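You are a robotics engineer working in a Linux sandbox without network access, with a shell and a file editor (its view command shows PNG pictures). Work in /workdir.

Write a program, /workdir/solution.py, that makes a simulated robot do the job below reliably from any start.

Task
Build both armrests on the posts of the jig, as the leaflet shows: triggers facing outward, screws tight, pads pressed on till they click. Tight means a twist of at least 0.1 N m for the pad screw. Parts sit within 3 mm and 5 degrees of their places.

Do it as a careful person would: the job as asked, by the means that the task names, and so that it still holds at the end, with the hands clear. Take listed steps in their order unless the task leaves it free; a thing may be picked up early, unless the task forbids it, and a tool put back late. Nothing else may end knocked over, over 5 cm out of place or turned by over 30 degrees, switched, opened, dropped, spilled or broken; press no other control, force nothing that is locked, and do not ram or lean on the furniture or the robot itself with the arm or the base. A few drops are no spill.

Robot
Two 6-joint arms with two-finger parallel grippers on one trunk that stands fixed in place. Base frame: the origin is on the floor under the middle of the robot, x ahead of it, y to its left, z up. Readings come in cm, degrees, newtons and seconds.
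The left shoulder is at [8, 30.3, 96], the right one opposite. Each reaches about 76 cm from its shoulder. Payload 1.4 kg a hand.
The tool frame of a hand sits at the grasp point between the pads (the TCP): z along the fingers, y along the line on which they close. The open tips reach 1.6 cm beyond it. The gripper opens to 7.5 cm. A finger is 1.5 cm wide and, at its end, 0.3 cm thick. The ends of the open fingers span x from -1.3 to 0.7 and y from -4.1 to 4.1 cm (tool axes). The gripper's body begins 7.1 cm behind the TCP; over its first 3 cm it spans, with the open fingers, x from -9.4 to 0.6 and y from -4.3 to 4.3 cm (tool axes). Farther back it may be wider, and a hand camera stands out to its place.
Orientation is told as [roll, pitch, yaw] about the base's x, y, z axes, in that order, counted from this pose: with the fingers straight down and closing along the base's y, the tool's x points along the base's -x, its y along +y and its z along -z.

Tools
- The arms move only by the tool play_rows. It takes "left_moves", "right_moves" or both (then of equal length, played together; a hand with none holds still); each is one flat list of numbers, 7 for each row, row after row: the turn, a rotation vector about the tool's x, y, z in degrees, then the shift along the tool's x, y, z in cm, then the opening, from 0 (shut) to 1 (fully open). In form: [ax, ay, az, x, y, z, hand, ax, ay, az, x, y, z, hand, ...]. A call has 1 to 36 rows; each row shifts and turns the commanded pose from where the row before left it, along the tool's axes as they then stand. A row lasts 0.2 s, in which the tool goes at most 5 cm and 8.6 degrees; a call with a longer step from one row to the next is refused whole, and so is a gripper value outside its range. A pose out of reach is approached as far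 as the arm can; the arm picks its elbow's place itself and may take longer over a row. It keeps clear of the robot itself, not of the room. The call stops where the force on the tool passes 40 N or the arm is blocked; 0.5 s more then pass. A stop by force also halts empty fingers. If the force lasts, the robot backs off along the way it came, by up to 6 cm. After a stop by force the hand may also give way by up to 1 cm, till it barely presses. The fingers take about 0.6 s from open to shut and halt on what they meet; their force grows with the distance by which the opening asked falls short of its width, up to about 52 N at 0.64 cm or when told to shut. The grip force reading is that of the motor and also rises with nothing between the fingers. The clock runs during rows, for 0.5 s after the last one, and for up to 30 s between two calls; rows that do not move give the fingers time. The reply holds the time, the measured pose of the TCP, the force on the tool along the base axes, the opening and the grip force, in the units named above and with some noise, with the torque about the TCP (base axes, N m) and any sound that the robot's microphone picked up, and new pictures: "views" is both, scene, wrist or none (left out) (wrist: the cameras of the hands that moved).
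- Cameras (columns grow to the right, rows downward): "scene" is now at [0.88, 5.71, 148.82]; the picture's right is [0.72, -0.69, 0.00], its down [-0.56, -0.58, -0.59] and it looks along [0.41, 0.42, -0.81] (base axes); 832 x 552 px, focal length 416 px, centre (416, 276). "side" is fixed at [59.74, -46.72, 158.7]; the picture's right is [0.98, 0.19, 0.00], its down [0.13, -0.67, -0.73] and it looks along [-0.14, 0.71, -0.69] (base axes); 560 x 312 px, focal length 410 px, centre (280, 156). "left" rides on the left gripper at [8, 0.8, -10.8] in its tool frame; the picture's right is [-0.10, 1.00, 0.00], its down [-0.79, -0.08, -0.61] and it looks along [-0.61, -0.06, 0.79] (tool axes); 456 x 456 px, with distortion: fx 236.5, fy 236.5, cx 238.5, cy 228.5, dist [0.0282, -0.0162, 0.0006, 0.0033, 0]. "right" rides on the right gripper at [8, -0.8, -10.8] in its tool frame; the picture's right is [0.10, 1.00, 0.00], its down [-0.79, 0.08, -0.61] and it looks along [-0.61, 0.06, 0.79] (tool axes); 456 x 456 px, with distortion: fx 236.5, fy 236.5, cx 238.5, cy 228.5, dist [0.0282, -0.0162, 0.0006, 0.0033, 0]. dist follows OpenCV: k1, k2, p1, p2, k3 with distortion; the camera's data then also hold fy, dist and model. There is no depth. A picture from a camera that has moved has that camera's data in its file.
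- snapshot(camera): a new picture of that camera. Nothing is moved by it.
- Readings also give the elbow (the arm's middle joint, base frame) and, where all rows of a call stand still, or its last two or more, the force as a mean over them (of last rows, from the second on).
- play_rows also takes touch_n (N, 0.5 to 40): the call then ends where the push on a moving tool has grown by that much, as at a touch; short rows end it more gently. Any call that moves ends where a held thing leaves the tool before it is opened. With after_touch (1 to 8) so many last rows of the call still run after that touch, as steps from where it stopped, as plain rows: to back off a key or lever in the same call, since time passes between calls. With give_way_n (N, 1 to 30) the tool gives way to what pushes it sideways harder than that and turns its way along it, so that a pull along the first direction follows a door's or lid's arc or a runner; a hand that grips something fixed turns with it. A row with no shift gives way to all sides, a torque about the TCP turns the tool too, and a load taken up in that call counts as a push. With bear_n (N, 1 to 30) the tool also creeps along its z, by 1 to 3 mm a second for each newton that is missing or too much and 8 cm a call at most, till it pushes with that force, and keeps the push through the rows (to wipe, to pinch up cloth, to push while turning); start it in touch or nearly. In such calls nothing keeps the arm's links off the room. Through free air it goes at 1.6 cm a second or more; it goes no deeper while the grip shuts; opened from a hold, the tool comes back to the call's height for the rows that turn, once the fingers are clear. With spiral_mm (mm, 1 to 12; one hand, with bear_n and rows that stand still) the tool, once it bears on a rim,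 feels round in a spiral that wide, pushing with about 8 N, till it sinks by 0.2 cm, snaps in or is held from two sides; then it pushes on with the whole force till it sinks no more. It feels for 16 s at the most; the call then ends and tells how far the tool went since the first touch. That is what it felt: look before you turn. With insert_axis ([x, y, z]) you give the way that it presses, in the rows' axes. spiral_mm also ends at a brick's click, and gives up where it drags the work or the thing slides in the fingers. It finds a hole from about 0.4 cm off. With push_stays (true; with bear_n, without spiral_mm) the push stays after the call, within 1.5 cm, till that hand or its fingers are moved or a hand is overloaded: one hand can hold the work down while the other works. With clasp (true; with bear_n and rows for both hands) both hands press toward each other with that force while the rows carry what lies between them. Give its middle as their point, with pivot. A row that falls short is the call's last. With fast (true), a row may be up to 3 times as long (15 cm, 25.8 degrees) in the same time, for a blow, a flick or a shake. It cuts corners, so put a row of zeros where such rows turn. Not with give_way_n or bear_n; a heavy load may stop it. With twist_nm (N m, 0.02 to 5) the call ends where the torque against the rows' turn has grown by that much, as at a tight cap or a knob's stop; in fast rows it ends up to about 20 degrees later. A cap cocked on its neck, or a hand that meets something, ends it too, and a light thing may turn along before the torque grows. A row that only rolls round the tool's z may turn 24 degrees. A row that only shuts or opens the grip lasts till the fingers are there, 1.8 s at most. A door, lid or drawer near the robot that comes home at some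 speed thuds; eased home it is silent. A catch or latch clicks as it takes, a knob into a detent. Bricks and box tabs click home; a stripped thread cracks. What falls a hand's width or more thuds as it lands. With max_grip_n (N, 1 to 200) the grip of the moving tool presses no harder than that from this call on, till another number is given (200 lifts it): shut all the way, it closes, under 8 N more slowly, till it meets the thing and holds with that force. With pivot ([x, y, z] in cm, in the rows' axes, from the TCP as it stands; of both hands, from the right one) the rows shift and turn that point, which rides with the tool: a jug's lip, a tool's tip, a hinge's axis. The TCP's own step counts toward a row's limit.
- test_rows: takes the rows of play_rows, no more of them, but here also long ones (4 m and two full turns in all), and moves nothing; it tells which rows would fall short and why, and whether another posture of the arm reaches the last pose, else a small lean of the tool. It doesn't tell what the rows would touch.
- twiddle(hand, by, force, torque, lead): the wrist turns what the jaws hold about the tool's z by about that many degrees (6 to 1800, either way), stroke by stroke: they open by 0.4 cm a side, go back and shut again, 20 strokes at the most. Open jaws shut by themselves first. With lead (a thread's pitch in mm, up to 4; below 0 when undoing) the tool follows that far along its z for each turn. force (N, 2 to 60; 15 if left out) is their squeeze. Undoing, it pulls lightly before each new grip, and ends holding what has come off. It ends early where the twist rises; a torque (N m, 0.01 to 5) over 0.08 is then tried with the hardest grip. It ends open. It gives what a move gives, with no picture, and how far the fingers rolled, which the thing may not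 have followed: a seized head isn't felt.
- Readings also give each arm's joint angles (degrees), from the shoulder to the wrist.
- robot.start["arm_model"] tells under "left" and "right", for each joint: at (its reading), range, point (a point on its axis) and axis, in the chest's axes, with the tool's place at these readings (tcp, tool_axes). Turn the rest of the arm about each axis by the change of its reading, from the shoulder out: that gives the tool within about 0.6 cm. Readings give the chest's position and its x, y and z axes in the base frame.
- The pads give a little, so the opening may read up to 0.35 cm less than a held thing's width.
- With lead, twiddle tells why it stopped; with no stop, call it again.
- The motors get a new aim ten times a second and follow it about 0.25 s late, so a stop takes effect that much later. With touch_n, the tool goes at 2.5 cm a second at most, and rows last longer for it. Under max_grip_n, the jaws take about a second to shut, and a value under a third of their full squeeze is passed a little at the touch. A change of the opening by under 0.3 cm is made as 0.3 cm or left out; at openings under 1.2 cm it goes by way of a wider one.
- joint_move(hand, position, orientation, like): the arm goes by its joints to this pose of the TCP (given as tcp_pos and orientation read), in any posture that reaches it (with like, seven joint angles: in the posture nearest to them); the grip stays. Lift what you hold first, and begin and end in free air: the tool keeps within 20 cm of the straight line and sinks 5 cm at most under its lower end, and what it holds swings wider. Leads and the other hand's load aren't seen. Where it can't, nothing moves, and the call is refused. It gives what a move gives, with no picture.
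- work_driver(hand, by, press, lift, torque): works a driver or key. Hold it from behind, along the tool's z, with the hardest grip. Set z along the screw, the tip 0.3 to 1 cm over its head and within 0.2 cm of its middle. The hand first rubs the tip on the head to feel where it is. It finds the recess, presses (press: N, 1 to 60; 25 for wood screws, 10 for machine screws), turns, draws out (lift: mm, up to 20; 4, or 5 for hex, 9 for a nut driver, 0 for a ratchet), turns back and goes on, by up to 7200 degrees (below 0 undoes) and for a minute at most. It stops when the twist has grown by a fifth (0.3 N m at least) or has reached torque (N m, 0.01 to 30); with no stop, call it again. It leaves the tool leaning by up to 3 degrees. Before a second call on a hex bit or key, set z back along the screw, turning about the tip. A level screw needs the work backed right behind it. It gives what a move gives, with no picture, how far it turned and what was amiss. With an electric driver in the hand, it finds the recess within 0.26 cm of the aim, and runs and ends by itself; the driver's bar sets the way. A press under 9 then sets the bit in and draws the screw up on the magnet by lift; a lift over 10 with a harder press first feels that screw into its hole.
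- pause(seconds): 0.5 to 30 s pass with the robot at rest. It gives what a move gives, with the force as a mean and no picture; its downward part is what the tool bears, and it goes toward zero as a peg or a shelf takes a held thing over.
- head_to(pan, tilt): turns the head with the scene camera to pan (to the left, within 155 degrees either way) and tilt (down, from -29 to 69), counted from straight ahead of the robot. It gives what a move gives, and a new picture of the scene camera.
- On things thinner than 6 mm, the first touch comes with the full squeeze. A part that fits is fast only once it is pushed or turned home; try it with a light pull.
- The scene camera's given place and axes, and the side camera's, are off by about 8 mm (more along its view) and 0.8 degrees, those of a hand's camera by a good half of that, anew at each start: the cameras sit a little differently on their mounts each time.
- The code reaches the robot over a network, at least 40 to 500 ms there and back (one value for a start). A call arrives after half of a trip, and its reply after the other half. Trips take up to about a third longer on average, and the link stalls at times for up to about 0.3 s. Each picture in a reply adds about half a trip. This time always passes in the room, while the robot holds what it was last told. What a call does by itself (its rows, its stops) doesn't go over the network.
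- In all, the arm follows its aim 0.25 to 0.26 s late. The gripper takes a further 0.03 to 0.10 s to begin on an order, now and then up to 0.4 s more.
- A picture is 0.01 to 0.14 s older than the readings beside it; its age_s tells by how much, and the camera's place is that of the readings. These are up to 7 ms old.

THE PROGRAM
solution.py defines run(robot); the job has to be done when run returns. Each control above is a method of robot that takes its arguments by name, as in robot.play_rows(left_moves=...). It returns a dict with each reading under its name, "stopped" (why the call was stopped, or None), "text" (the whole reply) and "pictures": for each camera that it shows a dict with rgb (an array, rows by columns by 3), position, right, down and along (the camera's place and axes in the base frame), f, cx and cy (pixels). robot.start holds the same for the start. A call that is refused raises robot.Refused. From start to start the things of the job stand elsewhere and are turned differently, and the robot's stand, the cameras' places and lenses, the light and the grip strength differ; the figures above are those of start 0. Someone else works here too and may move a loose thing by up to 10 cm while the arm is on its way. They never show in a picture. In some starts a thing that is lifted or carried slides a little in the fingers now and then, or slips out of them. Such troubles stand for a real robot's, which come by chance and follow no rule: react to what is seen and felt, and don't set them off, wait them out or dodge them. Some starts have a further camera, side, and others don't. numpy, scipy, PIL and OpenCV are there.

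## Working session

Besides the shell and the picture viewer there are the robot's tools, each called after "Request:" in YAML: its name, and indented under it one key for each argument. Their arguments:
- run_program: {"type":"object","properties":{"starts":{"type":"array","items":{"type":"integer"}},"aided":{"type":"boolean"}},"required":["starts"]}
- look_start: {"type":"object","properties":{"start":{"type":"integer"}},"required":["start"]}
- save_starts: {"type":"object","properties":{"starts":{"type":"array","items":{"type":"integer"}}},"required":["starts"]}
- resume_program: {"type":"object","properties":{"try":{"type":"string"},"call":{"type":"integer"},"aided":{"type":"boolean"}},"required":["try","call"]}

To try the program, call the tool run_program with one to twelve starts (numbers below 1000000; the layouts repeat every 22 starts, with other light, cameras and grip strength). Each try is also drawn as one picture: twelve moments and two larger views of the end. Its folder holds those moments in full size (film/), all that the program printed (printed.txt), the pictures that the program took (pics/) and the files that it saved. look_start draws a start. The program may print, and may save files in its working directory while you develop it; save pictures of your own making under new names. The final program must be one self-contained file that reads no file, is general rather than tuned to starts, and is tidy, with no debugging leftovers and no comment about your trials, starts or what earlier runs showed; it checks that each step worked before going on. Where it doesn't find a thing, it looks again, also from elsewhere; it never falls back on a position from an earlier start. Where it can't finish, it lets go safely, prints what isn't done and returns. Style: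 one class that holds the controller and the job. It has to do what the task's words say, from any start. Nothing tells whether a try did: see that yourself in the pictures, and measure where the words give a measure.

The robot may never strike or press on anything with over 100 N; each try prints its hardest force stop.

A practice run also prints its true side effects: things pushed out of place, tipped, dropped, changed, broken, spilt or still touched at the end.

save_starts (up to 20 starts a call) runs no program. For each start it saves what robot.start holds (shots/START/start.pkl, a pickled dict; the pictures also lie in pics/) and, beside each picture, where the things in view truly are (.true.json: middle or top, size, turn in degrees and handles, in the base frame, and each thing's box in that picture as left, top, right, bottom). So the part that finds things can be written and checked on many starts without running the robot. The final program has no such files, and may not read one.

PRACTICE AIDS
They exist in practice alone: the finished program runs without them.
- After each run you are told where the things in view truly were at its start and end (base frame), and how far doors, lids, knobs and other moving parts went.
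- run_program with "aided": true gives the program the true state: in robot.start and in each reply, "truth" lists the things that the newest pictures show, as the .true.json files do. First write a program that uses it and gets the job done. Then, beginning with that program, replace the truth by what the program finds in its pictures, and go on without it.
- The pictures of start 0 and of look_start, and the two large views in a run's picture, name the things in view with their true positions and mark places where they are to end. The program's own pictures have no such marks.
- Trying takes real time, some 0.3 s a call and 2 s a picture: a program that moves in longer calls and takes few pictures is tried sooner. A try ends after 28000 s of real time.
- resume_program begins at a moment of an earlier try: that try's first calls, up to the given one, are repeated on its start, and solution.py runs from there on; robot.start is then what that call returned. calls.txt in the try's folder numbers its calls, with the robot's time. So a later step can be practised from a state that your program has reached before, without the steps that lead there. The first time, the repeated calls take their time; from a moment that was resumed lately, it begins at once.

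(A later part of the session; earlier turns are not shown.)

Request:
run_program:
  starts: [127,128,129,130,131,132,133,134,135,136,137,138]
  aided: true

```text
start 127: the program ran to its end; ended at 2337 s after 810 calls; force stops 0; side effects: none; picture: runs/092_start127/film.png
truly, at the start (base frame, cm): arm column middle [58.3, 18.6, 78.2], turned 112.0 degrees; height trigger middle [36.2, 6.9, 74.8], turned -20.0 degrees; trigger spring middle [63.7, 0.1, 74.9], turned -47.0 degrees; pad plate middle [36.8, 24.5, 74.5], turned -93.0 degrees; arm column middle [59.5, -18.9, 78.2], turned -171.0 degrees; height trigger middle [34.2, -30.4, 74.8], turned -33.0 degrees; trigger spring middle [44.5, -35.6, 74.9], turned 90.0 degrees; pad plate middle [56.1, -33.1, 74.5], turned -64.0 degrees; pad screw middle [41.4, 23.1, 75.1], turned 52.0 degrees; pad screw middle [38.6, -1.1, 74.4], turned -107.0 degrees; arm pad middle [47.4, 39.6, 75.4], turned -152.0 degrees; pad screw middle [43.0, -28.9, 74.4], turned -89.0 degrees; pad screw middle [47.5, 11.9, 74.4], turned 122.0 degrees; arm pad middle [37.9, -17.3, 75.4], turned 114.0 degrees; edge strip middle [54.1, -49.0, 74.4], turned -90.0 degrees; back slat middle [55.6, -54.0, 75.4], turned 0.0 degrees
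truly, at the end (base frame, cm): arm column middle [55.6, 4.0, 81.7], turned 90.0 degrees; height trigger middle [55.6, -11.3, 85.1], turned -90.0 degrees; pad plate middle [55.7, 3.9, 86.4], turned -90.0 degrees; arm column middle [55.6, -10.0, 81.7], turned -90.0 degrees; height trigger middle [55.6, 5.3, 85.1], turned 90.0 degrees; trigger spring middle [55.6, -10.0, 85.8], turned 135.0 degrees; pad plate middle [55.6, -9.9, 86.4], turned -92.0 degrees; arm pad middle [55.7, 3.9, 87.3], turned -90.0 degrees; arm pad middle [55.6, -9.9, 87.3], turned 88.0 degrees
truly, parts that move: way bar (green end pushed in: it drives in; red: o slides from -5 (shut) to 5 (open) mm: 5 at the start, 5 to 5 on the way, 5 at the end; electric cross screwdriver shaft turns from 0 (shut) to 360 (open) degrees: 0 at the start, -9647.1 to 0 on the way, -9647.1 at the end

start 128: the program ran to its end; ended at 2851 s after 962 calls; force stops 0; side effects: none; picture: runs/092_start128/film.png
truly, at the start (base frame, cm): arm column middle [42.8, 54.7, 78.2], turned -59.0 degrees; height trigger middle [27.1, 40.0, 74.8], turned 83.0 degrees; trigger spring middle [24.6, 48.5, 74.9], turned -162.0 degrees; pad plate middle [35.4, 57.8, 74.5], turned -49.0 degrees; arm column middle [61.9, 29.3, 78.2], turned -139.0 degrees; height trigger middle [51.9, 12.4, 74.8], turned 131.0 degrees; pad plate middle [67.9, 17.9, 74.5], turned -40.0 degrees; pad screw middle [55.4, 46.5, 74.4], turned 69.0 degrees; arm pad middle [19.0, 68.9, 75.4], turned 148.0 degrees; pad screw middle [20.8, 33.7, 74.4], turned 34.0 degrees; pad screw middle [52.1, 6.1, 74.4], turned 134.0 degrees; arm pad middle [64.1, -0.5, 75.4], turned -57.0 degrees
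truly, at the end (base frame, cm): arm column middle [53.5, 32.2, 81.7], turned -45.0 degrees; height trigger middle [54.4, 31.3, 85.1], turned -45.0 degrees; pad plate middle [43.5, 42.2, 86.4], turned -44.0 degrees; arm column middle [43.6, 42.1, 81.7], turned 135.0 degrees; height trigger middle [42.6, 43.1, 85.1], turned 135.0 degrees; pad plate middle [53.5, 32.3, 86.4], turned -47.0 degrees; arm pad middle [43.5, 42.2, 87.3], turned 136.0 degrees; pad screw middle [46.2, 44.7, 85.7], turned -43.0 degrees; arm pad middle [53.5, 32.3, 87.3], turned 133.0 degrees; short gas lift middle [-17.6, 76.4, 84.1], turned -45.0 degrees; cross screwdriver middle [-3.4, 88.9, 84.1], turned -45.0 degrees; electric cross screwdriver middle [-9.4, 94.9, 89.9], turned -45.0 degrees; plate screw middle [-26.9, 81.3, 75.8], turned -45.0 degrees; plate screw middle [-24.5, 83.7, 75.8], turned -45.0 degrees
truly, parts that move: way bar (green end pushed in: it drives in; red: o slides from -5 (shut) to 5 (open) mm: 5 at the start, 5 to 5 on the way, 5 at the end; electric cross screwdriver shaft turns from 0 (shut) to 360 (open) degrees: 0 at the start, -9681.2 to 0.3 on the way, -9681.2 at the end
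Setback while trying to mount a spring: the spring is no longer where it was
Setback while trying to mount a plate: the plate is not in the fingers
Setback while trying to mount a screw: the screw is not in the fingers
Setback while trying to mount a pad: the pad is not in the fingers

start 129: the program ran to its end; ended at 2971 s after 1041 calls; force stops 0; side effects: none; picture: runs/092_start129/film.png
truly, at the start (base frame, cm): arm column middle [49.5, 39.4, 78.2], turned -4.0 degrees; height trigger middle [34.6, 22.5, 74.8], turned 14.0 degrees; trigger spring middle [48.1, -6.7, 74.9], turned 94.0 degrees; pad plate middle [61.2, 22.3, 74.5], turned -94.0 degrees; arm column middle [66.5, 2.7, 78.2], turned -164.0 degrees; height trigger middle [33.0, -0.1, 74.8], turned 43.0 degrees; trigger spring middle [53.7, -45.3, 74.9], turned 122.0 degrees; pad plate middle [48.3, -27.9, 74.5], turned -95.0 degrees; pad screw middle [42.8, 7.9, 74.4], turned 46.0 degrees; pad screw middle [57.1, -20.2, 74.4], turned -56.0 degrees; arm pad middle [64.6, 39.9, 75.4], turned 11.0 degrees; pad screw middle [36.8, -14.0, 74.4], turned -141.0 degrees; pad screw middle [38.6, 18.4, 74.4], turned 140.0 degrees; arm pad middle [49.7, -36.8, 75.4], turned 90.0 degrees; electric cross screwdriver middle [70.0, -18.8, 89.9], turned -90.0 degrees; way bar (green end pushed in: it drives in; red: o middle [69.5, -18.8, 84.8], slid to 0.5 (shut -0.5, open 0.5)
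truly, at the end (base frame, cm): arm column middle [55.6, 3.9, 81.7], turned 90.0 degrees; height trigger middle [55.6, 5.3, 85.1], turned 90.0 degrees; pad plate middle [55.6, 3.8, 86.4], turned -90.0 degrees; arm column middle [55.6, -10.0, 81.7], turned -90.0 degrees; height trigger middle [55.6, -11.3, 85.1], turned -90.0 degrees; pad plate middle [55.6, -10.0, 86.4], turned -90.0 degrees; arm pad middle [55.6, 3.8, 87.3], turned 90.0 degrees; arm pad middle [55.6, -10.0, 87.3], turned 89.0 degrees
truly, parts that move: way bar (green end pushed in: it drives in; red: o slides from -5 (shut) to 5 (open) mm: 5 at the start, 5 to 5 on the way, 5 at the end; electric cross screwdriver shaft turns from 0 (shut) to 360 (open) degrees: 0 at the start, -9668 to 0 on the way, -9668 at the end
Setback while trying to tighten the screws: the right hand is held up

start 130: the program ran to its end; ended at 2394 s after 815 calls; force stops 0; side effects: none; picture: runs/092_start130/film.png
truly, at the start (base frame, cm): arm column middle [58.1, 15.9, 78.2], turned 70.0 degrees; height trigger middle [46.6, 5.9, 74.8], turned -129.0 degrees; trigger spring middle [35.9, -17.0, 74.9], turned 69.0 degrees; pad plate middle [38.2, 17.0, 74.5], turned -21.0 degrees; arm column middle [34.9, -24.5, 78.2], turned 6.0 degrees; height trigger middle [37.2, 3.9, 74.8], turned 120.0 degrees; trigger spring middle [27.1, -22.5, 74.9], turned 118.0 degrees; pad plate middle [53.8, -27.9, 74.5], turned -62.0 degrees; pad screw middle [42.1, -24.4, 74.4], turned 158.0 degrees; pad screw middle [24.1, -29.8, 74.4], turned 137.0 degrees; arm pad middle [47.1, 39.8, 75.4], turned -120.0 degrees; pad screw middle [42.4, -20.6, 74.4], turned 77.0 degrees; pad screw middle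 [23.1, -22.0, 74.4], turned 115.0 degrees; arm pad middle [44.6, -44.1, 75.4], turned -113.0 degrees; short gas lift middle [36.6, 66.5, 84.1], turned -90.0 degrees; cross screwdriver middle [55.5, 65.2, 84.1], turned -90.0 degrees
truly, at the end (base frame, cm): arm column middle [55.6, -1.0, 81.7], turned 90.0 degrees; height trigger middle [55.6, -16.3, 85.1], turned -89.0 degrees; trigger spring middle [55.6, -14.9, 85.8], turned 47.0 degrees; pad plate middle [55.6, -14.9, 86.4], turned -92.0 degrees; arm column middle [55.6, -15.0, 81.7], turned -90.0 degrees; height trigger middle [55.7, 0.3, 85.1], turned 89.0 degrees; pad plate middle [55.7, -1.0, 86.4], turned -88.0 degrees; arm pad middle [55.7, -1.0, 87.3], turned 92.0 degrees; arm pad middle [55.6, -14.9, 87.3], turned -91.0 degrees
truly, parts that move: way bar (green end pushed in: it drives in; red: o slides from -5 (shut) to 5 (open) mm: 5 at the start, 5 to 5 on the way, 5 at the end; electric cross screwdriver shaft turns from 0 (shut) to 360 (open) degrees: 0 at the start, 0 to 0 on the way, 0 at the end

start 131: the program ran to its end; ended at 2826 s after 898 calls; force stops 0; side effects: none; picture: runs/092_start131/film.png
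truly, at the start (base frame, cm): arm column middle [32.5, 24.0, 78.2], turned 176.0 degrees; height trigger middle [40.8, 31.3, 74.8], turned -73.0 degrees; trigger spring middle [50.9, 33.9, 74.9], turned 138.0 degrees; pad plate middle [49.3, 42.0, 74.5], turned -87.0 degrees; arm column middle [58.8, -3.2, 78.2], turned -113.0 degrees; height trigger middle [35.0, 9.9, 74.8], turned -79.0 degrees; trigger spring middle [50.5, -2.1, 74.9], turned -106.0 degrees; pad plate middle [36.6, -17.3, 74.5], turned -168.0 degrees; pad screw middle [28.9, 35.7, 74.4], turned 45.0 degrees; pad screw middle [65.4, 16.9, 74.4], turned 120.0 degrees; arm pad middle [39.7, 60.0, 75.4], turned -169.0 degrees; pad screw middle [63.7, 20.2, 74.4], turned -100.0 degrees; pad screw middle [47.2, -8.5, 74.4], turned 124.0 degrees; arm pad middle [60.7, -21.3, 75.4], turned -78.0 degrees; back slat middle [55.6, -39.0, 75.4], turned 0.0 degrees; back slat middle [55.6, -44.0, 75.4], turned 0.0 degrees
truly, at the end (base frame, cm): arm column middle [55.6, 9.9, 81.7], turned -90.0 degrees; height trigger middle [55.6, 25.3, 85.1], turned 90.0 degrees; pad plate middle [55.6, 23.9, 86.4], turned -90.0 degrees; arm column middle [55.6, 24.0, 81.7], turned 90.0 degrees; height trigger middle [55.6, 8.6, 85.1], turned -91.0 degrees; pad plate middle [55.7, 10.0, 86.4], turned -90.0 degrees; arm pad middle [55.6, 23.9, 87.3], turned 90.0 degrees; arm pad middle [55.7, 10.0, 87.3], turned 90.0 degrees
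truly, parts that move: way bar (green end pushed in: it drives in; red: o slides from -5 (shut) to 5 (open) mm: 5 at the start, 5 to 5 on the way, 5 at the end; electric cross screwdriver shaft turns from 0 (shut) to 360 (open) degrees: 0 at the start, -9644.6 to 0 on the way, -9644.3 at the end

start 132: the program ran to its end; ended at 2776 s after 1051 calls; force stops 0; side effects: none; picture: runs/092_start132/film.png
truly, at the start (base frame, cm): arm column middle [53.2, 47.9, 78.2], turned 48.0 degrees; height trigger middle [26.8, 25.3, 74.8], turned 42.0 degrees; trigger spring middle [38.7, 48.8, 74.9], turned 171.0 degrees; pad plate middle [36.1, 60.2, 74.5], turned -79.0 degrees; arm column middle [47.5, 9.8, 78.2], turned -137.0 degrees; height trigger middle [32.9, 18.8, 74.8], turned -41.0 degrees; trigger spring middle [41.4, 15.6, 74.9], turned 41.0 degrees; pad plate middle [64.1, 21.6, 74.5], turned 52.0 degrees; pad screw middle [26.5, 30.7, 74.4], turned -60.0 degrees; pad screw middle [55.6, 20.0, 74.4], turned -3.0 degrees; arm pad middle [14.4, 65.3, 75.4], turned 147.0 degrees; pad screw middle [60.9, 37.3, 74.4], turned -163.0 degrees; arm pad middle [79.4, 14.6, 75.4], turned 148.0 degrees
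truly, at the end (base frame, cm): arm column middle [43.6, 42.1, 81.7], turned 135.0 degrees; height trigger middle [54.5, 31.3, 85.1], turned -45.0 degrees; pad plate middle [43.5, 42.1, 86.4], turned -44.0 degrees; arm column middle [53.5, 32.2, 81.7], turned -45.0 degrees; height trigger middle [42.6, 43.1, 85.1], turned 136.0 degrees; pad plate middle [53.4, 32.2, 86.4], turned 133.0 degrees; arm pad middle [43.5, 42.1, 87.3], turned 136.0 degrees; arm pad middle [53.4, 32.2, 87.3], turned 133.0 degrees; short gas lift middle [-17.6, 76.4, 84.1], turned -45.0 degrees; electric cross screwdriver middle [-9.4, 94.9, 89.9], turned -45.0 degrees; way bar (green end pushed in: it drives in; red: o middle [-9.7, 94.6, 84.8], slid to 0.5 (shut -0.5, open 0.5); plate screw middle [-26.9, 81.3, 75.8], turned -45.0 degrees; plate screw middle [-24.5, 83.7, 75.8], turned -45.0 degrees
truly, parts that move: way bar (green end pushed in: it drives in; red: o slides from -5 (shut) to 5 (open) mm: 5 at the start, 5 to 5 on the way, 5 at the end; electric cross screwdriver shaft turns from 0 (shut) to 360 (open) degrees: 0 at the start, -9569.8 to 0 on the way, -9569.8 at the end
Setback while trying to mount a column: the screw is not in the fingers
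Setback while trying to mount a trigger: the trigger is no longer where it was
Setback while trying to mount a screw: the screw is not in the fingers
Setback while trying to tighten the screws: the left arm was stopped: out of reach

start 133: the program ran to its end; ended at 2398 s after 775 calls; force stops 0; side effects: none; picture: runs/092_start133/film.png
truly, at the start (base frame, cm): arm column middle [64.3, 12.9, 78.2], turned -157.0 degrees; height trigger middle [50.9, 15.8, 74.8], turned 174.0 degrees; trigger spring middle [35.8, -6.5, 74.9], turned 57.0 degrees; pad plate middle [44.5, 26.0, 74.5], turned -63.0 degrees; arm column middle [32.7, -29.2, 78.2], turned 54.0 degrees; height trigger middle [35.0, 5.6, 74.8], turned 13.0 degrees; trigger spring middle [47.3, -16.8, 74.9], turned -21.0 degrees; pad plate middle [53.0, -24.6, 74.5], turned 108.0 degrees; pad screw middle [37.7, -15.6, 74.4], turned -73.0 degrees; arm pad middle [58.5, 40.8, 75.4], turned 92.0 degrees; pad screw middle [43.5, 13.0, 74.4], turned 89.0 degrees; pad screw middle [49.9, 11.4, 74.4], turned 55.0 degrees; arm pad middle [45.2, -41.6, 75.4], turned 79.0 degrees; short gas lift middle [36.6, 71.5, 84.1], turned -90.0 degrees; edge strip middle [54.1, -49.0, 74.4], turned -90.0 degrees; cross screwdriver middle [55.5, 70.2, 84.1], turned -90.0 degrees
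truly, at the end (base frame, cm): arm column middle [55.6, -10.0, 81.7], turned -90.0 degrees; height trigger middle [55.7, 5.3, 85.1], turned 90.0 degrees; pad plate middle [55.7, 3.9, 86.4], turned -89.0 degrees; arm column middle [55.6, 3.9, 81.7], turned 90.0 degrees; height trigger middle [55.6, -11.3, 85.1], turned -89.0 degrees; pad plate middle [55.5, -9.9, 86.4], turned 90.0 degrees; arm pad middle [55.7, 3.9, 87.3], turned 91.0 degrees; arm pad middle [55.5, -9.9, 87.3], turned 89.0 degrees
truly, parts that move: way bar (green end pushed in: it drives in; red: o slides from -5 (shut) to 5 (open) mm: 5 at the start, 5 to 5 on the way, 5 at the end; electric cross screwdriver shaft turns from 0 (shut) to 360 (open) degrees: 0 at the start, -9645.9 to 0 on the way, -9645.9 at the end
Setback while trying to mount a plate: the plate is not in the fingers

start 134: the program ran to its end; ended at 2126 s after 783 calls; force stops 0; side effects: none; picture: runs/092_start134/film.png
truly, at the start (base frame, cm): arm column middle [44.4, 17.4, 78.2], turned 140.0 degrees; height trigger middle [37.6, -0.9, 74.8], turned -13.0 degrees; trigger spring middle [65.1, 9.4, 74.9], turned -171.0 degrees; pad plate middle [58.0, 16.3, 74.5], turned -92.0 degrees; arm column middle [57.2, -18.1, 78.2], turned -64.0 degrees; height trigger middle [45.3, -21.4, 74.8], turned -50.0 degrees; trigger spring middle [31.7, -7.5, 74.9], turned -93.0 degrees; pad plate middle [38.2, -22.4, 74.5], turned 1.0 degrees; pad screw middle [47.4, -2.3, 74.4], turned 169.0 degrees; pad screw middle [40.1, 7.8, 74.4], turned 124.0 degrees; arm pad middle [49.1, 39.5, 75.4], turned -34.0 degrees; pad screw middle [36.7, -12.5, 74.4], turned 52.0 degrees; pad screw middle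 [57.4, -25.1, 74.4], turned -178.0 degrees; arm pad middle [49.4, -39.5, 75.4], turned -98.0 degrees; electric cross screwdriver middle [70.0, -18.8, 89.9], turned -90.0 degrees; cross screwdriver middle [70.0, -27.3, 84.1], turned -90.0 degrees
truly, at the end (base frame, cm): arm column middle [55.6, 3.9, 81.7], turned 90.0 degrees; height trigger middle [55.6, -11.4, 85.1], turned -90.0 degrees; pad plate middle [55.8, 3.9, 86.4], turned -90.0 degrees; arm column middle [55.6, -10.0, 81.7], turned -90.0 degrees; height trigger middle [55.7, 5.3, 85.1], turned 90.0 degrees; pad plate middle [55.8, -10.0, 86.4], turned -90.0 degrees; arm pad middle [55.8, 3.9, 87.3], turned -90.0 degrees; arm pad middle [55.8, -10.0, 87.3], turned -90.0 degrees
truly, parts that move: way bar (green end pushed in: it drives in; red: o slides from -5 (shut) to 5 (open) mm: 5 at the start, 5 to 5 on the way, 5 at the end; electric cross screwdriver shaft turns from 0 (shut) to 360 (open) degrees: 0 at the start, -9636.2 to 0.1 on the way, -9635.8 at the end
Setback while trying to mount a pad: the pad is no longer where it was

start 135: the program ran to its end; ended at 2270 s after 809 calls; force stops 0; side effects: none; picture: runs/092_start135/film.png
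truly, at the start (base frame, cm): arm column middle [31.4, 30.0, 78.2], turned 99.0 degrees; height trigger middle [39.4, 49.8, 74.8], turned -102.0 degrees; trigger spring middle [41.3, 59.1, 74.9], turned 144.0 degrees; pad plate middle [60.1, 50.8, 74.5], turned -80.0 degrees; arm column middle [33.5, 17.2, 78.2], turned 141.0 degrees; height trigger middle [65.3, 23.6, 74.8], turned 51.0 degrees; trigger spring middle [29.6, 9.9, 74.9], turned -179.0 degrees; pad plate middle [43.0, 0.1, 74.5], turned -105.0 degrees; pad screw middle [34.9, 37.9, 74.4], turned -18.0 degrees; pad screw middle [45.7, 17.0, 74.4], turned 114.0 degrees; arm pad middle [55.6, 61.6, 75.4], turned -110.0 degrees; pad screw middle [37.9, 44.1, 74.4], turned 150.0 degrees; pad screw middle [58.6, 10.6, 74.4], turned 130.0 degrees; arm pad middle [43.6, -9.9, 75.4], turned -101.0 degrees; edge strip middle [54.1, -19.0, 74.4], turned -90.0 degrees; back slat middle [55.6, -24.0, 75.4], turned 0.0 degrees
truly, at the end (base frame, cm): arm column middle [55.6, 20.0, 81.7], turned -90.0 degrees; height trigger middle [55.7, 18.7, 85.1], turned -90.0 degrees; trigger spring middle [55.7, 20.1, 85.8], turned 103.0 degrees; pad plate middle [55.6, 20.0, 86.4], turned -92.0 degrees; arm column middle [55.6, 34.0, 81.7], turned 90.0 degrees; height trigger middle [55.7, 35.4, 85.1], turned 90.0 degrees; pad plate middle [55.6, 34.1, 86.4], turned -88.0 degrees; arm pad middle [55.6, 20.0, 87.3], turned -93.0 degrees; arm pad middle [55.6, 34.1, 87.3], turned -88.0 degrees
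truly, parts that move: way bar (green end pushed in: it drives in; red: o slides from -5 (shut) to 5 (open) mm: 5 at the start, 5 to 5 on the way, 5 at the end; electric cross screwdriver shaft turns from 0 (shut) to 360 (open) degrees: 0 at the start, -9651 to 0.3 on the way, -9650.5 at the end
Setback while trying to mount a screw: the screw is not in the fingers

start 136: the program ran to its end; ended at 2516 s after 929 calls; force stops 0; side effects: none; picture: runs/092_start136/film.png
truly, at the start (base frame, cm): arm column middle [58.1, 27.5, 78.2], turned 154.0 degrees; height trigger middle [36.6, 5.4, 74.8], turned 42.0 degrees; trigger spring middle [48.6, 27.9, 74.9], turned 7.0 degrees; pad plate middle [35.7, 20.1, 74.5], turned -159.0 degrees; arm column middle [62.6, -35.0, 78.2], turned 179.0 degrees; height trigger middle [46.5, 14.4, 74.8], turned 38.0 degrees; trigger spring middle [37.1, -11.1, 74.9], turned 28.0 degrees; pad plate middle [57.0, -25.0, 74.5], turned -92.0 degrees; pad screw middle [47.9, -20.2, 74.4], turned -49.0 degrees; arm pad middle [42.5, 46.0, 75.4], turned 128.0 degrees; pad screw middle [43.5, 20.3, 74.4], turned 167.0 degrees; pad screw middle [46.7, -9.3, 74.4], turned 114.0 degrees; arm pad middle [47.2, -35.6, 75.4], turned -102.0 degrees; edge strip middle [59.1, -44.0, 74.4], turned -90.0 degrees; back slat middle [60.6, -49.0, 75.4], turned 0.0 degrees; back slat middle [60.6, -54.0, 75.4], turned 0.0 degrees
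truly, at the end (base frame, cm): arm column middle [60.6, 9.0, 81.7], turned 90.0 degrees; height trigger middle [60.6, 10.3, 85.1], turned 90.0 degrees; trigger spring middle [60.6, 9.0, 85.8], turned -28.0 degrees; pad plate middle [60.6, 9.0, 86.4], turned -89.0 degrees; arm column middle [60.6, -5.0, 81.7], turned -90.0 degrees; height trigger middle [60.5, -6.4, 85.1], turned -90.0 degrees; pad plate middle [60.4, -4.9, 86.4], turned -90.0 degrees; arm pad middle [60.6, 9.0, 87.2], turned 91.0 degrees; arm pad middle [60.4, -4.9, 87.3], turned -90.0 degrees
truly, parts that move: way bar (green end pushed in: it drives in; red: o slides from -5 (shut) to 5 (open) mm: 5 at the start, 5 to 5 on the way, 5 at the end; electric cross screwdriver shaft turns from 0 (shut) to 360 (open) degrees: 0 at the start, -9666.5 to 0.6 on the way, -9666.5 at the end
Setback while trying to mount a pad: the pad is not in the fingers

start 137: the program ran to its end; ended at 2265 s after 788 calls; force stops 0; side effects: none; picture: runs/092_start137/film.png
truly, at the start (base frame, cm): arm column middle [62.7, 13.8, 78.2], turned -138.0 degrees; height trigger middle [36.3, -14.2, 74.8], turned 18.0 degrees; trigger spring middle [51.9, 10.8, 74.9], turned -79.0 degrees; pad plate middle [57.0, 24.2, 74.5], turned -91.0 degrees; arm column middle [65.3, -2.9, 78.2], turned 135.0 degrees; height trigger middle [33.1, 9.4, 74.8], turned 13.0 degrees; trigger spring middle [35.9, -2.9, 74.9], turned 17.0 degrees; pad plate middle [42.1, -26.4, 74.5], turned -65.0 degrees; pad screw middle [44.3, 17.0, 74.4], turned -82.0 degrees; pad screw middle [56.4, -26.9, 74.4], turned -128.0 degrees; arm pad middle [44.7, 39.8, 75.4], turned -38.0 degrees; pad screw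 middle [49.8, -18.3, 74.4], turned 1.0 degrees; pad screw middle [46.5, -6.1, 74.4], turned -131.0 degrees; arm pad middle [63.1, -43.1, 75.4], turned -90.0 degrees; edge strip middle [54.1, -49.0, 74.4], turned -90.0 degrees; back slat middle [55.6, -54.0, 75.4], turned 0.0 degrees
truly, at the end (base frame, cm): arm column middle [55.6, -10.0, 81.7], turned -90.0 degrees; height trigger middle [55.6, -11.3, 85.1], turned -90.0 degrees; pad plate middle [55.5, 4.0, 86.4], turned -91.0 degrees; arm column middle [55.6, 3.9, 81.7], turned 90.0 degrees; height trigger middle [55.6, 5.3, 85.1], turned 90.0 degrees; pad plate middle [55.5, -9.9, 86.4], turned -90.0 degrees; arm pad middle [55.5, 4.0, 87.3], turned -91.0 degrees; arm pad middle [55.5, -9.9, 87.3], turned -90.0 degrees
truly, parts that move: electric cross screwdriver shaft turns from 0 (shut) to 360 (open) degrees: 0 at the start, -9739.3 to 0.2 on the way, -9738.5 at the end; way bar (green end pushed in: it drives in; red: o slides from -5 (shut) to 5 (open) mm: 5 at the start, 5 to 5 on the way, 5 at the end

start 138: the program ran to its end; ended at 2242 s after 865 calls; force stops 0; side effects: none; picture: runs/092_start138/film.png
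truly, at the start (base frame, cm): arm column middle [35.5, 24.5, 78.2], turned 167.0 degrees; height trigger middle [39.1, 35.5, 74.8], turned 81.0 degrees; trigger spring middle [46.3, 16.9, 74.9], turned -45.0 degrees; pad plate middle [50.2, 33.0, 74.5], turned -87.0 degrees; arm column middle [58.3, -11.7, 78.2], turned 118.0 degrees; height trigger middle [35.1, 2.7, 74.8], turned 127.0 degrees; trigger spring middle [46.6, 12.5, 74.9], turned -155.0 degrees; pad plate middle [57.7, -20.0, 74.5], turned -88.0 degrees; pad screw middle [53.0, 30.0, 74.4], turned -96.0 degrees; pad screw middle [65.2, 6.2, 74.4], turned -87.0 degrees; arm pad middle [55.3, 49.2, 75.4], turned -12.0 degrees; pad screw middle [32.2, -3.9, 74.4], turned 156.0 degrees; pad screw middle [43.3, 23.3, 74.4], turned -52.0 degrees; arm pad middle [55.6, -32.0, 75.4], turned -93.0 degrees; edge strip middle [54.1, -39.0, 74.4], turned -90.0 degrees; back slat middle [55.6, -44.0, 75.4], turned 0.0 degrees
truly, at the end (base frame, cm): arm column middle [55.6, 14.0, 81.7], turned 90.0 degrees; height trigger middle [55.6, -1.4, 85.1], turned -90.0 degrees; pad plate middle [55.6, 14.1, 86.4], turned -90.0 degrees; arm column middle [55.6, 0.0, 81.7], turned -90.0 degrees; height trigger middle [55.6, 15.3, 85.1], turned 90.0 degrees; pad plate middle [55.6, 0.0, 86.4], turned -91.0 degrees; arm pad middle [55.6, 14.1, 87.3], turned -90.0 degrees; arm pad middle [55.6, 0.0, 87.3], turned -91.0 degrees
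truly, parts that move: way bar (green end pushed in: it drives in; red: o slides from -5 (shut) to 5 (open) mm: 5 at the start, 5 to 5 on the way, 5 at the end; electric cross screwdriver shaft turns from 0 (shut) to 360 (open) degrees: 0 at the start, -9707.2 to 0 on the way, -9706.9 at the end
```

```bash
cd /workdir; cat sm.py | head -30; python3 sm.py 092 | cut -c1-260; grep "TIGHT\|click" runs/092_start130/notes.txt | cut -c1-100; grep "truth" runs/092_start130/notes.txt | tail -6 | cut -c1-520
```

```text
import sys,glob,re
# compact summary of runs
for d in sorted(sum((glob.glob('runs/%s'%a) or glob.glob('runs/%s_*'%a) for a in sys.argv[1:]),[]),key=lambda d:(d[:8],int(d.split('start')[-1]))):
    out=[];L=open(d+'/notes.txt').read().split('\n');m0=0;dips=0
    for k,l in enumerate(L):
        w=l.split()
        if len(w)<2 or not w[0].isdigit(): continue
        n=w[0]
        if w[1]=='MOVE':
            m0=int(n);dips=0;kind=w[2];arm='L' if ' left ' in l else 'R'
            if ' None ' in l: out.append('%s>%s'%(w[2][:2],'~'*(' True ' in l)))
        elif w[1] in('probed','bit','pad'): dips+=1
        elif w[1]=='INSERTED':
            sh,a,b=[float(x) for x in re.findall(r'-?[\d.]+',l.split(w[2])[1])[:3]]
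            odd=sh<(0.5 if w[2]=='screw' else 0.75) or a>dict(screw=.2,pad=.2).get(w[2],.11)
            out.append('%s%s%d/%d%s'%(w[2][:2],arm,dips,int(n)-m0,'(@%s %.2f %.2f %.2f)'%(n,sh,a,b) if odd else ''));dips=0
        elif w[1]=='TIGHT': out.append('T%d'%dips);dips=0
        elif w[1]=='rubbed':
            if out and re.fullmatch(r'r\d+',out[-1]): out[-1]='r%d'%(int(out[-1][1:])+1)
            else: out.append('r1')
        elif w[1]=='down' and not l.count('x') and kind=='screw': out.append('sc%s%d'%(arm,dips));dips=0
        elif w[1]=='GATHER': out.append('G')
        elif w[1]=='RAKE': out.append('RAKE@'+n)
        elif w[1]=='NARROW': out.append('N@'+n)
        elif w[1]=='tipped': out.append('tip@'+n)
        elif w[1]=='TROUBLE': out.append('<<%s %s>>'%(n,' '.join(w[2:])[:60]))
        elif w[1]=='!!' and w[3]!='None' :
            tag='F' if 'force on' in l else 'B' if 'blocked' in l else 'X'
            if out and out[-1].startswith(tag+'@'): out[-1]=out[-1].split('x')[0]+'x%d'%(int((out[-1]+'x1').split('x')[1])+1)
            else: out.append('%s@%s'%(tag,n))
092_127: inv39 G sp>~ coL1/25 co>~ coR1/32 trR1/32 tr> trL3/51 spR1/22 spL1/34 pl> tip@314 plR1/22 plL1/24 sc> r1 scR1 sc> r2 scL1 r1 scR1 scL1 T1 T1 T1 T1 paL1/27(@755 0.97 0.33 0.21) snap@764 paR1/30 snap@807 DONE @810 t=2337 real=2361 cpu=203
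092_128: inv48 coL1/27 co> coL1/31 tr>~ trL1/24 tr> trL1/30 <<220 the spring is no longer where it was>> spL1/27 spL1/29 plL1/29 pl>~ <<327 the plate is not in the fingers>> plL1/28 RAKE@364 sc> sc>~ sc>~ <<418 the screw is not in the fingers>> sc>~ sc>~ N@451
092_129: inv118 co>~ co> coR1/28 co> coL1/30 trR1/31 trL1/29 spL1/40 spR1/28 plR1/38 plL1/37 scR1 r1 scL1 sc> sc> scR1 scR1 B@682x47 T2 T1 T1 T1 B@903x4 <<909 the right hand is held up>> B@916x7 paR1/26 snap@972 pa>~ paL1/31 snap@1038 DONE @1041 t=2971 real=29
092_130: inv39 coR1/27 coL3/58 trR1/29 tr> trR2/37 spR1/32 spR1/35 plR2/44 plR1/30 sc> r2 scR1 sc> scR1 scR1 r1 scR1 T1 T1 T1 T1 pa> paR1/26 snap@769 paR1/30(@803 0.94 0.31 0.14) snap@812 DONE @815 t=2393 real=2548 cpu=190
092_131: inv88 G sc>~ G sc> coL1/28 co> coL1/32 trL1/32 tr> trL1/28 r2 spL2/71 r1 spL1/30 plL1/30(@417 0.85 0.12 -0.03) plL1/36 sc> sc> scL1 scL1 r1 scL1 scL1 T1 T1 T1 T1 paL1/29 snap@840 pa> paL1/29(@886 0.91 0.25 0.21) snap@895 DONE @898 t=2825 real=2774 cpu
092_132: inv47 G sc>~ <<57 the screw is not in the fingers>> coL1/32 coL1/32 trL1/33 tr> <<184 the trigger is no longer where it was>> G sc>~ tr>~ trL1/30 spL1/30(@293 0.75 0.14 0.08) spL1/43 plL1/29 pl>~ plL1/29 sc> N@428 sc> sc>~ scL1 r1 scL1 r2 scL1 X@624 <
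092_133: inv35 coR2/35 co> coR1/26 trR1/27 tr> trL1/31 spR1/32 spL1/31 X@276 <<276 the plate is not in the fingers>> plL1/24 plR1/25(@330 0.93 0.12 -0.00) scL1 sc> sc> N@374 sc>~ scL1 scR1 r1 scL1 T1 T1 T1 T1 paL1/28(@726 0.96 0.23 0.13) snap@735 paR1/27 snap@
092_134: inv44 G sc>~ coL1/30 coR1/26 trR1/22 tr> trL1/28 spL1/26 r1 spL1/40 plL1/23(@286 0.88 0.12 -0.02) plR1/31(@319 0.98 0.16 0.06) scL1 sc> sc> r1 scL1 scR1 scR1 B@554 T1 T1 T1 T1 <<694 the pad is no longer where it was>> paR1/26 snap@741 paL1/26 snap@780
092_135: inv55 G tr>~ coL1/30 co> coL1/29 trL1/23 trL1/30 spL1/27 spL1/26 plL1/29 plL1/42 sc> sc>~ <<360 the screw is not in the fingers>> scL1 scL1 sc>~ scL1 scL1 T3 T1 T1 T1 paL1/27 snap@760 paL1/32 snap@806 DONE @809 t=2270 real=2325 cpu=206
092_136: inv93 G RAKE@94 G sc>~ co>~ coL1/26 coR1/33 trL2/27 tr> trR1/24 spL1/24 spR1/20 plR1/37 plL1/28 sc> sc> scL1 r1 scL1 scL1 scL1 B@593x2 T3 T1 T3 T1 paL1/25 snap@872 X@884 <<884 the pad is not in the fingers>> paR1/26 B@922x2 snap DONE @929 t=2516 real=
092_137: inv37 G sc> co> coR1/28 coR1/31 trR3/55 trL1/22 spL1/21 spR1/21 plL2/43 plR1/31 r1 scR1 scL1 sc> r3 scL1 r2 scL1 T1 T1 T1 T1 paL1/26 snap@743 paR1/27 snap@785 DONE @788 t=2265 real=2521 cpu=195
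092_138: inv48 G sc>~ coL1/32 co> coL1/44 trL1/39 tr> trR2/49 spL1/25 spL1/24 plL1/37 plR1/39 r2 scL1 scL1 sc> scR1 scR1 B@612x3 T1 B@660x3 T2 B@700x2 T1 T1 paL1/28(@804 0.95 0.22 0.10) snap@816 paR1/35 snap@861 DONE @865 t=2242 real=2358 cpu=177
593 !! stopped None ['heard: click']
599 TIGHT 1 -3.60
623 !! stopped None ['heard: click']
628 TIGHT 1 3.60
654 !! stopped None ['heard: click']
659 TIGHT -1 3.60
687 !! stopped None ['heard: click']
692 TIGHT -1 -3.60
731   truth col(55.6 -1.0 81.7 y90 t0) tri(55.6 -16.4 85.1 y-90 t0) spr(55.6 -15.0 85.8 y46 t0) pla(55.5 -15.0 86.4 y-92 t0) col(55.6 -15.0 81.7 y-90 t0) tri(55.6 0.3 85.1 y89 t0) spr(55.6 -1.0 85.8 y6 t0) pla(55.7 -1.0 86.4 y-88 t0) scr(59.2 -15.1 85.7 y-10 t0) scr(59.2 -1.0 85.7 y-37 t0) scr(52.0 -15.0 85.7 y-29 t0) scr(52.0 -1.0 85.7 y42 t0)
760   truth col(55.6 -1.0 81.7 y90 t0) tri(55.6 -16.4 85.1 y-89 t0) spr(55.5 -14.9 85.8 y47 t0) pla(55.5 -14.9 86.4 y-91 t0) col(55.6 -15.0 81.7 y-90 t0) tri(55.6 0.3 85.1 y89 t0) spr(55.6 -1.0 85.8 y6 t0) pla(55.7 -1.0 86.4 y-88 t0) scr(59.2 -15.0 85.7 y-10 t0) scr(59.2 -1.0 85.7 y-37 t0) scr(52.0 -15.0 85.7 y-28 t0) scr(52.0 -1.0 85.7 y42 t0) pad(55.5 -14.9 87.4 y-91 t0)
771   truth col(55.6 -1.0 81.7 y90 t0) tri(55.6 -16.4 85.1 y-89 t0) spr(55.5 -14.9 85.8 y47 t0) pla(55.5 -14.9 86.4 y-91 t0) col(55.6 -15.0 81.7 y-90 t0) tri(55.6 0.3 85.1 y89 t0) spr(55.6 -1.0 85.8 y6 t0) pla(55.7 -1.0 86.4 y-88 t0) scr(59.2 -15.0 85.7 y-10 t0) scr(59.2 -1.0 85.7 y-37 t0) scr(52.0 -15.0 85.7 y-28 t0) scr(52.0 -1.0 85.7 y42 t0) pad(55.5 -14.9 87.4 y-91 t0)
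803   truth col(55.6 -1.0 81.7 y90 t0) tri(55.6 -16.3 85.1 y-89 t0) spr(55.6 -14.9 85.8 y47 t0) pla(55.6 -14.9 86.4 y-92 t0) col(55.6 -15.0 81.7 y-90 t0) tri(55.6 0.3 85.1 y90 t0) spr(55.6 -1.0 85.8 y6 t0) pla(55.7 -1.0 86.4 y-88 t0) scr(59.2 -15.0 85.7 y-10 t0) scr(59.2 -1.0 85.7 y-36 t0) pad(55.7 -1.0 87.4 y93 t0) scr(52.0 -15.0 85.7 y-29 t0) scr(52.0 -1.0 85.7 y43 t0) pad(55.6 -14.9 87.3 y-91 t0)
814   truth col(55.6 -1.0 81.7 y90 t0) tri(55.6 -16.3 85.1 y-89 t0) spr(55.6 -14.9 85.8 y47 t0) pla(55.6 -14.9 86.4 y-92 t0) col(55.6 -15.0 81.7 y-90 t0) tri(55.6 0.3 85.1 y90 t0) spr(55.6 -1.0 85.8 y6 t0) pla(55.7 -1.0 86.4 y-88 t0) scr(59.2 -15.0 85.7 y-10 t0) scr(59.2 -1.0 85.7 y-36 t0) pad(55.7 -1.0 87.4 y93 t0) scr(52.0 -15.0 85.7 y-29 t0) scr(52.0 -1.0 85.7 y43 t0) pad(55.6 -14.9 87.3 y-91 t0)
815   truth col(55.6 -1.0 81.7 y90 t0) tri(55.6 -16.3 85.1 y-89 t0) spr(55.6 -14.9 85.8 y47 t0) pla(55.6 -14.9 86.4 y-92 t0) col(55.6 -15.0 81.7 y-90 t0) tri(55.6 0.3 85.1 y90 t0) spr(55.6 -1.0 85.8 y6 t0) pla(55.7 -1.0 86.4 y-88 t0) scr(59.2 -15.0 85.7 y-10 t0) scr(59.2 -1.0 85.7 y-36 t0) pad(55.7 -1.0 87.4 y93 t0) scr(52.0 -15.0 85.7 y-29 t0) scr(52.0 -1.0 85.7 y43 t0) pad(55.6 -14.9 87.3 y-91 t0)
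```

View /workdir/runs/092_start130/film.png

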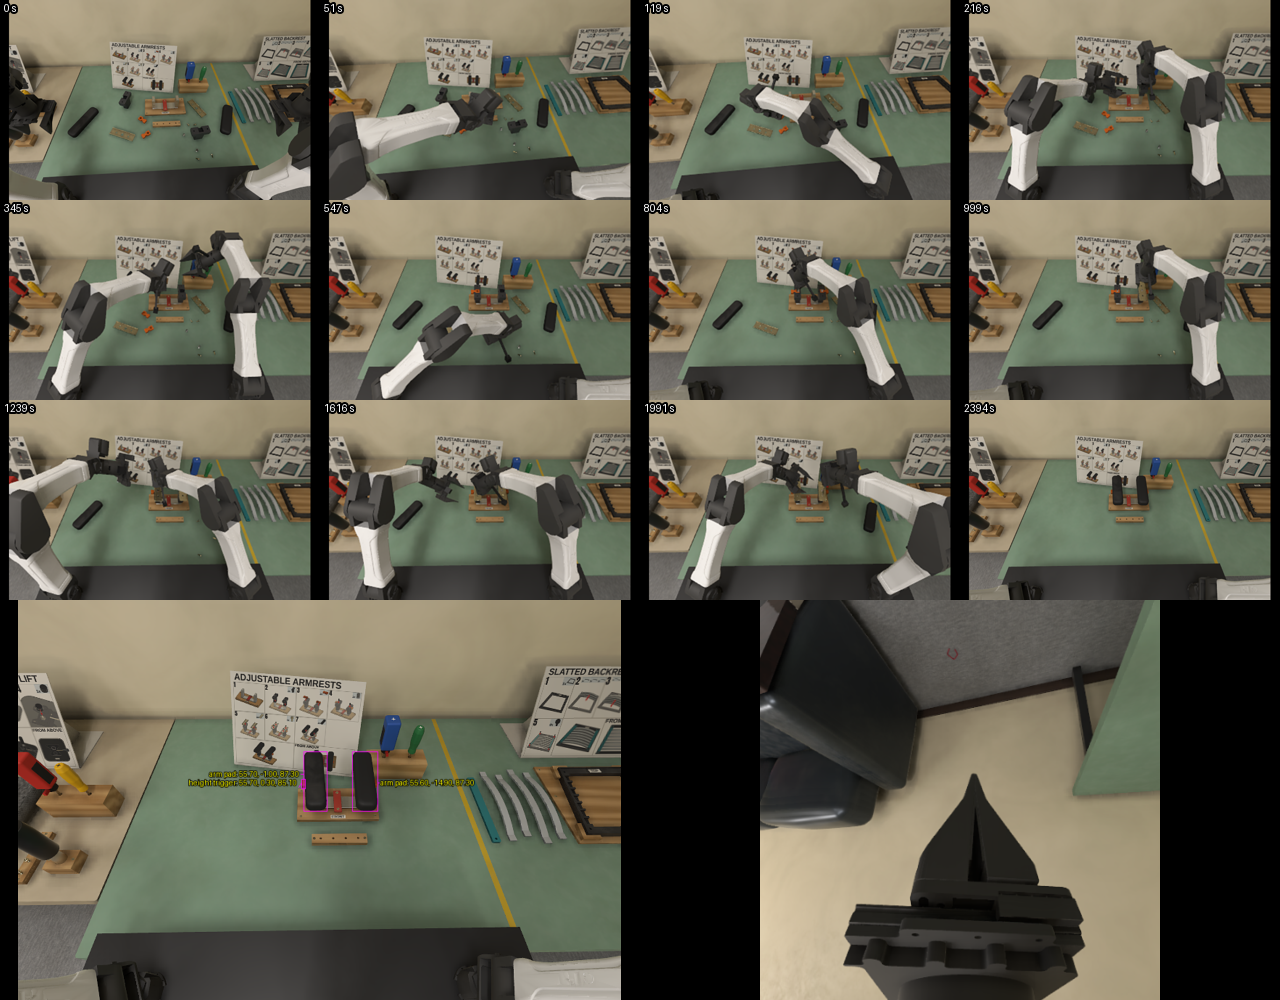

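```bash
cd /workdir && awk '$1>=670 && $1<=765' runs/092_start129/notes.txt | grep -v "truth\|measured" | sed 's/stopped stopped in//; s/the arm was blocked; the commanded pose is now the measured one/BLOCKED/' | cut -c1-150 | head -70; echo ....; awk '$1>=895 && $1<=940' runs/092_start129/notes.txt | grep -v "truth\|measured \[" | sed 's/stopped stopped in//; s/the arm was blocked; the commanded pose is now the measured one/BLOCKED/' | cut -c1-150 | head -60
```

```text
670   probe 1.12 1.29 0 [0.56 0.19] 1.40
670 probed [-0.10 0.13 0.66] [-0.06 0.02]
670 unrelaxed [-0.10 0.13 0.66] 0.24
671 down [-0.12 0.14 0.61]
673 CHECKPOINT 0673 t=2128 real=1810
677 FOLLOW 0.53 0.98 [-0.11 0.09 -0.05 -0.03 -0.05 -1.81]
677 SCREW 0.98 (np.float32(0.007), np.False_) right 0.97
677 CHECKPOINT 0677 t=2142 real=1821
678 driver 3.15 [160 0.89 226 0.91] [0.09 -0.08 0.00 -0.01 0.04 0.55] [0.01 0.00 0.00 -0.05 -0.22 0.08]
679   settle [0.37 0.08 0.20 0.23 -0.11 0.20] [11 45 81 -0.38 101 7.17]
680   settle [0.03 0.04 -0.01 0.44 0.11 -0.18] [11 45 80 0.11 101 6.70]
681 gripped [0.03 -0.05 -0.03 0.17 -0.10 -0.38] 4.18
683   drawn 1 [0.08 -0.05 1.69 0.03 -0.36 -0.12] [-5.0, -1.3, -5.2]
685   drawn 2 [0.16 -0.08 2.86 -0.02 -0.37 -0.01] [4.4, 1.0, -3.7]
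687   drawn 3 [0.09 0.01 4.10 0.03 -0.42 0.08] [-7.3, -2.5, -4.6]
689   drawn 4 [-0.14 -0.07 4.53 -0.10 -0.02 0.03] [1.3, 1.4, -2.4]
690   drawn 5 [0.12 -0.03 6.13 0.06 -0.59 -0.07] [-3.6, -0.8, -3.5]
692   drawn 6 [-0.15 -0.05 6.04 -0.15 0.53 0.01] [1.5, 0.0, -2.1]
693   drawn 7 [0.92 0.15 9.15 0.46 -2.28 -0.09] [-5.8, -1.3, -4.4]
695   drawn 8 [1.33 0.25 9.50 0.51 -2.71 0.08] [7.6, 1.0, -3.0]
695 SLOW right [63 -1.99 101] [61 -2.29 104] [59 3.86 101]
701   settle [-0.80 -0.47 -1.03 -1.03 1.84 0.03] [33 36 63 24 94 2.70]
702   settle [-0.74 -0.48 -1.12 -1.26 2.03 0.01] [33 35 64 23 94 2.76]
704   settle [0.25 0.05 0.72 0.24 -0.51 -0.10] [33 36 65 24 94 2.86]
706   settle [-0.01 0.04 0.95 0.32 -0.27 0.08] [33 36 65 24 94 2.79]
710 hover [0.89 -1.57 2.70] [0.06 -3.44 -0.22]
710   settle [-1.43 -0.75 -1.32 -1.72 2.98 0.21] [33 36 63 23 94 2.68]
712   settle [0.30 0.21 0.08 0.21 -0.42 0.09] [33 36 63 26 94 2.88]
714   settle [-0.18 0.04 0.73 0.28 0.10 -0.07] [33 36 65 24 94 2.49]
716   settle [-1.47 -0.87 -0.83 -1.57 2.77 -0.13] [33 36 63 22 94 2.48]
720 hover [-0.18 0.52 0.85] [0.46 1.25 0.39]
720   settle [0.51 0.17 0.53 0.20 -1.32 -0.39] [33 36 64 26 94 2.78]
721   settle [-1.47 -0.95 -1.05 -1.93 2.96 -0.83] [33 36 64 21 94 2.00]
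723   settle [1.44 0.96 1.70 2.02 -3.37 -0.57] [33 36 64 28 94 2.40]
725   settle [-0.06 0.07 0.76 0.52 -0.56 -0.74] [33 37 63 25 94 2.02]
729 hover [-0.04 -0.04 0.67] [0.24 0.66 0.25]
729   settle [-0.07 0.03 0.71 0.11 -0.69 -0.25] [33 37 62 26 94 2.16]
731   settle [-0.02 0.14 0.15 0.46 -0.67 -0.61] [33 38 61 28 94 1.71]
732   settle [-1.53 -0.94 -1.29 -1.74 2.59 -0.77] [33 38 60 24 94 1.60]
733   settle [-0.36 -0.23 -0.36 -0.24 0.20 -0.93] [33 38 60 27 93 1.60]
737 hover [-0.94 1.60 -0.20] [-0.24 4.13 1.71]
738   probe -0.67 -2.31 0 [-3.43 0.13] 1.40
740 bit [0.01 0.05 2.00]
740   settle [0.16 0.06 -0.62 -0.25 0.30 -1.45] [33 36 62 27 93 1.66]
742   settle [-1.14 -0.63 -0.59 -1.40 2.47 -1.18] [33 36 63 23 94 1.59]
744   settle [0.17 0.08 0.47 0.00 -0.32 -1.06] [33 37 63 26 93 2.00]
746   settle [-0.08 0.15 0.74 0.31 -0.12 -0.92] [33 37 63 25 94 1.79]
750 hover [-0.01 0.09 0.67] [0.07 0.74 1.01]
750   settle [0.06 -0.02 0.71 0.29 -0.68 -1.01] [33 37 62 26 94 1.89]
752   settle [0.00 -0.02 0.86 0.38 -0.74 -0.94] [33 38 62 26 94 1.91]
753   settle [-1.19 -0.71 -1.15 -1.35 2.16 -0.85] [33 37 60 25 94 1.77]
755   settle [0.24 0.10 0.55 0.56 -1.24 -0.83] [33 38 61 28 94 2.08]
759 hover [0.65 -1.52 2.49] [-0.13 -2.58 -0.27]
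759   settle [-1.38 -0.55 -1.10 -1.16 2.31 0.26] [33 38 59 26 94 2.09]
761   settle [0.09 -0.02 0.11 0.22 -0.71 -0.40] [33 38 59 29 93 2.19]
763   settle [-0.29 0.01 0.69 0.64 -0.43 -0.36] [33 39 60 28 94 1.81]
764   settle [-1.35 -0.77 -2.27 -2.18 3.34 -0.13] [33 37 60 25 94 2.07]
....
897 run True [-0.04 0.08 -0.17] [-0.11, 0.14, -0.05]
898   out [0.14 -0.53 2.57]
898 TIGHT -1 -3.60
898 SLOW right [49 -10 106] [59 -7.30 103] [68 -19 101] [69 -19 95]
903 !!  row 8 (right hand): BLOCKED []
904 !!  row 2 (right hand): BLOCKED []
904   settle [0.54 -0.10 0.80 0.13 -1.33 -0.20] [11 42 68 17 100 6.35]
905 !!  row 9 (right hand): BLOCKED []
906   settle [-1.08 -0.17 -0.91 -0.29 2.36 0.25] [11 42 67 15 100 6.29]
907 !!  row 8 (right hand): BLOCKED []
908   settle [-1.03 -0.17 -1.44 -0.38 2.74 0.40] [11 41 67 15 100 6.41]
909   settle [-0.85 -0.15 -1.21 -0.38 2.63 0.35] [11 41 68 14 100 6.40]
909 TROUBLE the right hand is held up
909 CHECKPOINT 0909 t=2600 real=2548
909 SLOW right [69 -19 95]
914   settle [0.36 -0.04 -0.28 -0.08 -0.21 0.06] [10 41 67 17 100 6.62]
915   settle [-0.16 0.02 0.15 -0.05 0.56 -0.09] [10 41 69 15 100 6.30]
916 !!  row 8 (right hand): BLOCKED []
917 !!  row 2 (right hand): BLOCKED []
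917   settle [0.47 0.08 0.81 0.25 -0.93 -0.37] [10 42 69 16 99 6.15]
918 !!  row 9 (right hand): BLOCKED []
919   settle [-1.02 -0.13 -0.94 -0.33 2.51 -0.11] [10 41 68 14 100 6.20]
920 !!  row 8 (right hand): BLOCKED []
921 !!  row 2 (right hand): BLOCKED []
923 hover [0.09 0.09 6.97] [0.31 0.08 0.14]
924 !!  row 6 (right hand): BLOCKED []
925 !!  row 1 (right hand): BLOCKED []
925   probe 1.20 1.29 0 [-0.11 0.23] 0.91
925 probed [-0.12 -0.04 5.67] [0.00 0.00]
926   slid [0.22 0.07 5.38] [-2.1, -0.8, -3.5]
927   slid [0.24 0.05 5.38] [-2.9, -0.6, -1.3]
927 stowed [0.24 0.05 5.38]
933 stock [50 -2.92] [('pad', 49, -37, 0.47), ('pad', 65, 40, 0.65), ('scr', 64, -45, 0.17), ('scr', 43, -45, 0.16)]
933 CHECKPOINT 0933 t=2661 real=2605
936 stock [49 -37] [('pad', 49, -37, 0.8)]
936 MOVE pad [49 -37] right 0.50 (-1, 'pad') False [-13 32 117 3.69 85 -9.87] [23 40 72 42 102 23]
937 pre-grasp [1.00] [-0.08 0.15 -0.01] [-0.03 -0.01 -0.04 0.00 -0.24 -0.00]
937 votes 0.00
939   settle [0.34 -0.07 -0.61 0.03 0.07 -0.14] [-13 31 117 5.00 85 -9.71]
940   settle [0.04 0.03 -0.04 0.13 -0.01 -0.07] [-13 32 117 4.02 85 -9.70]
```

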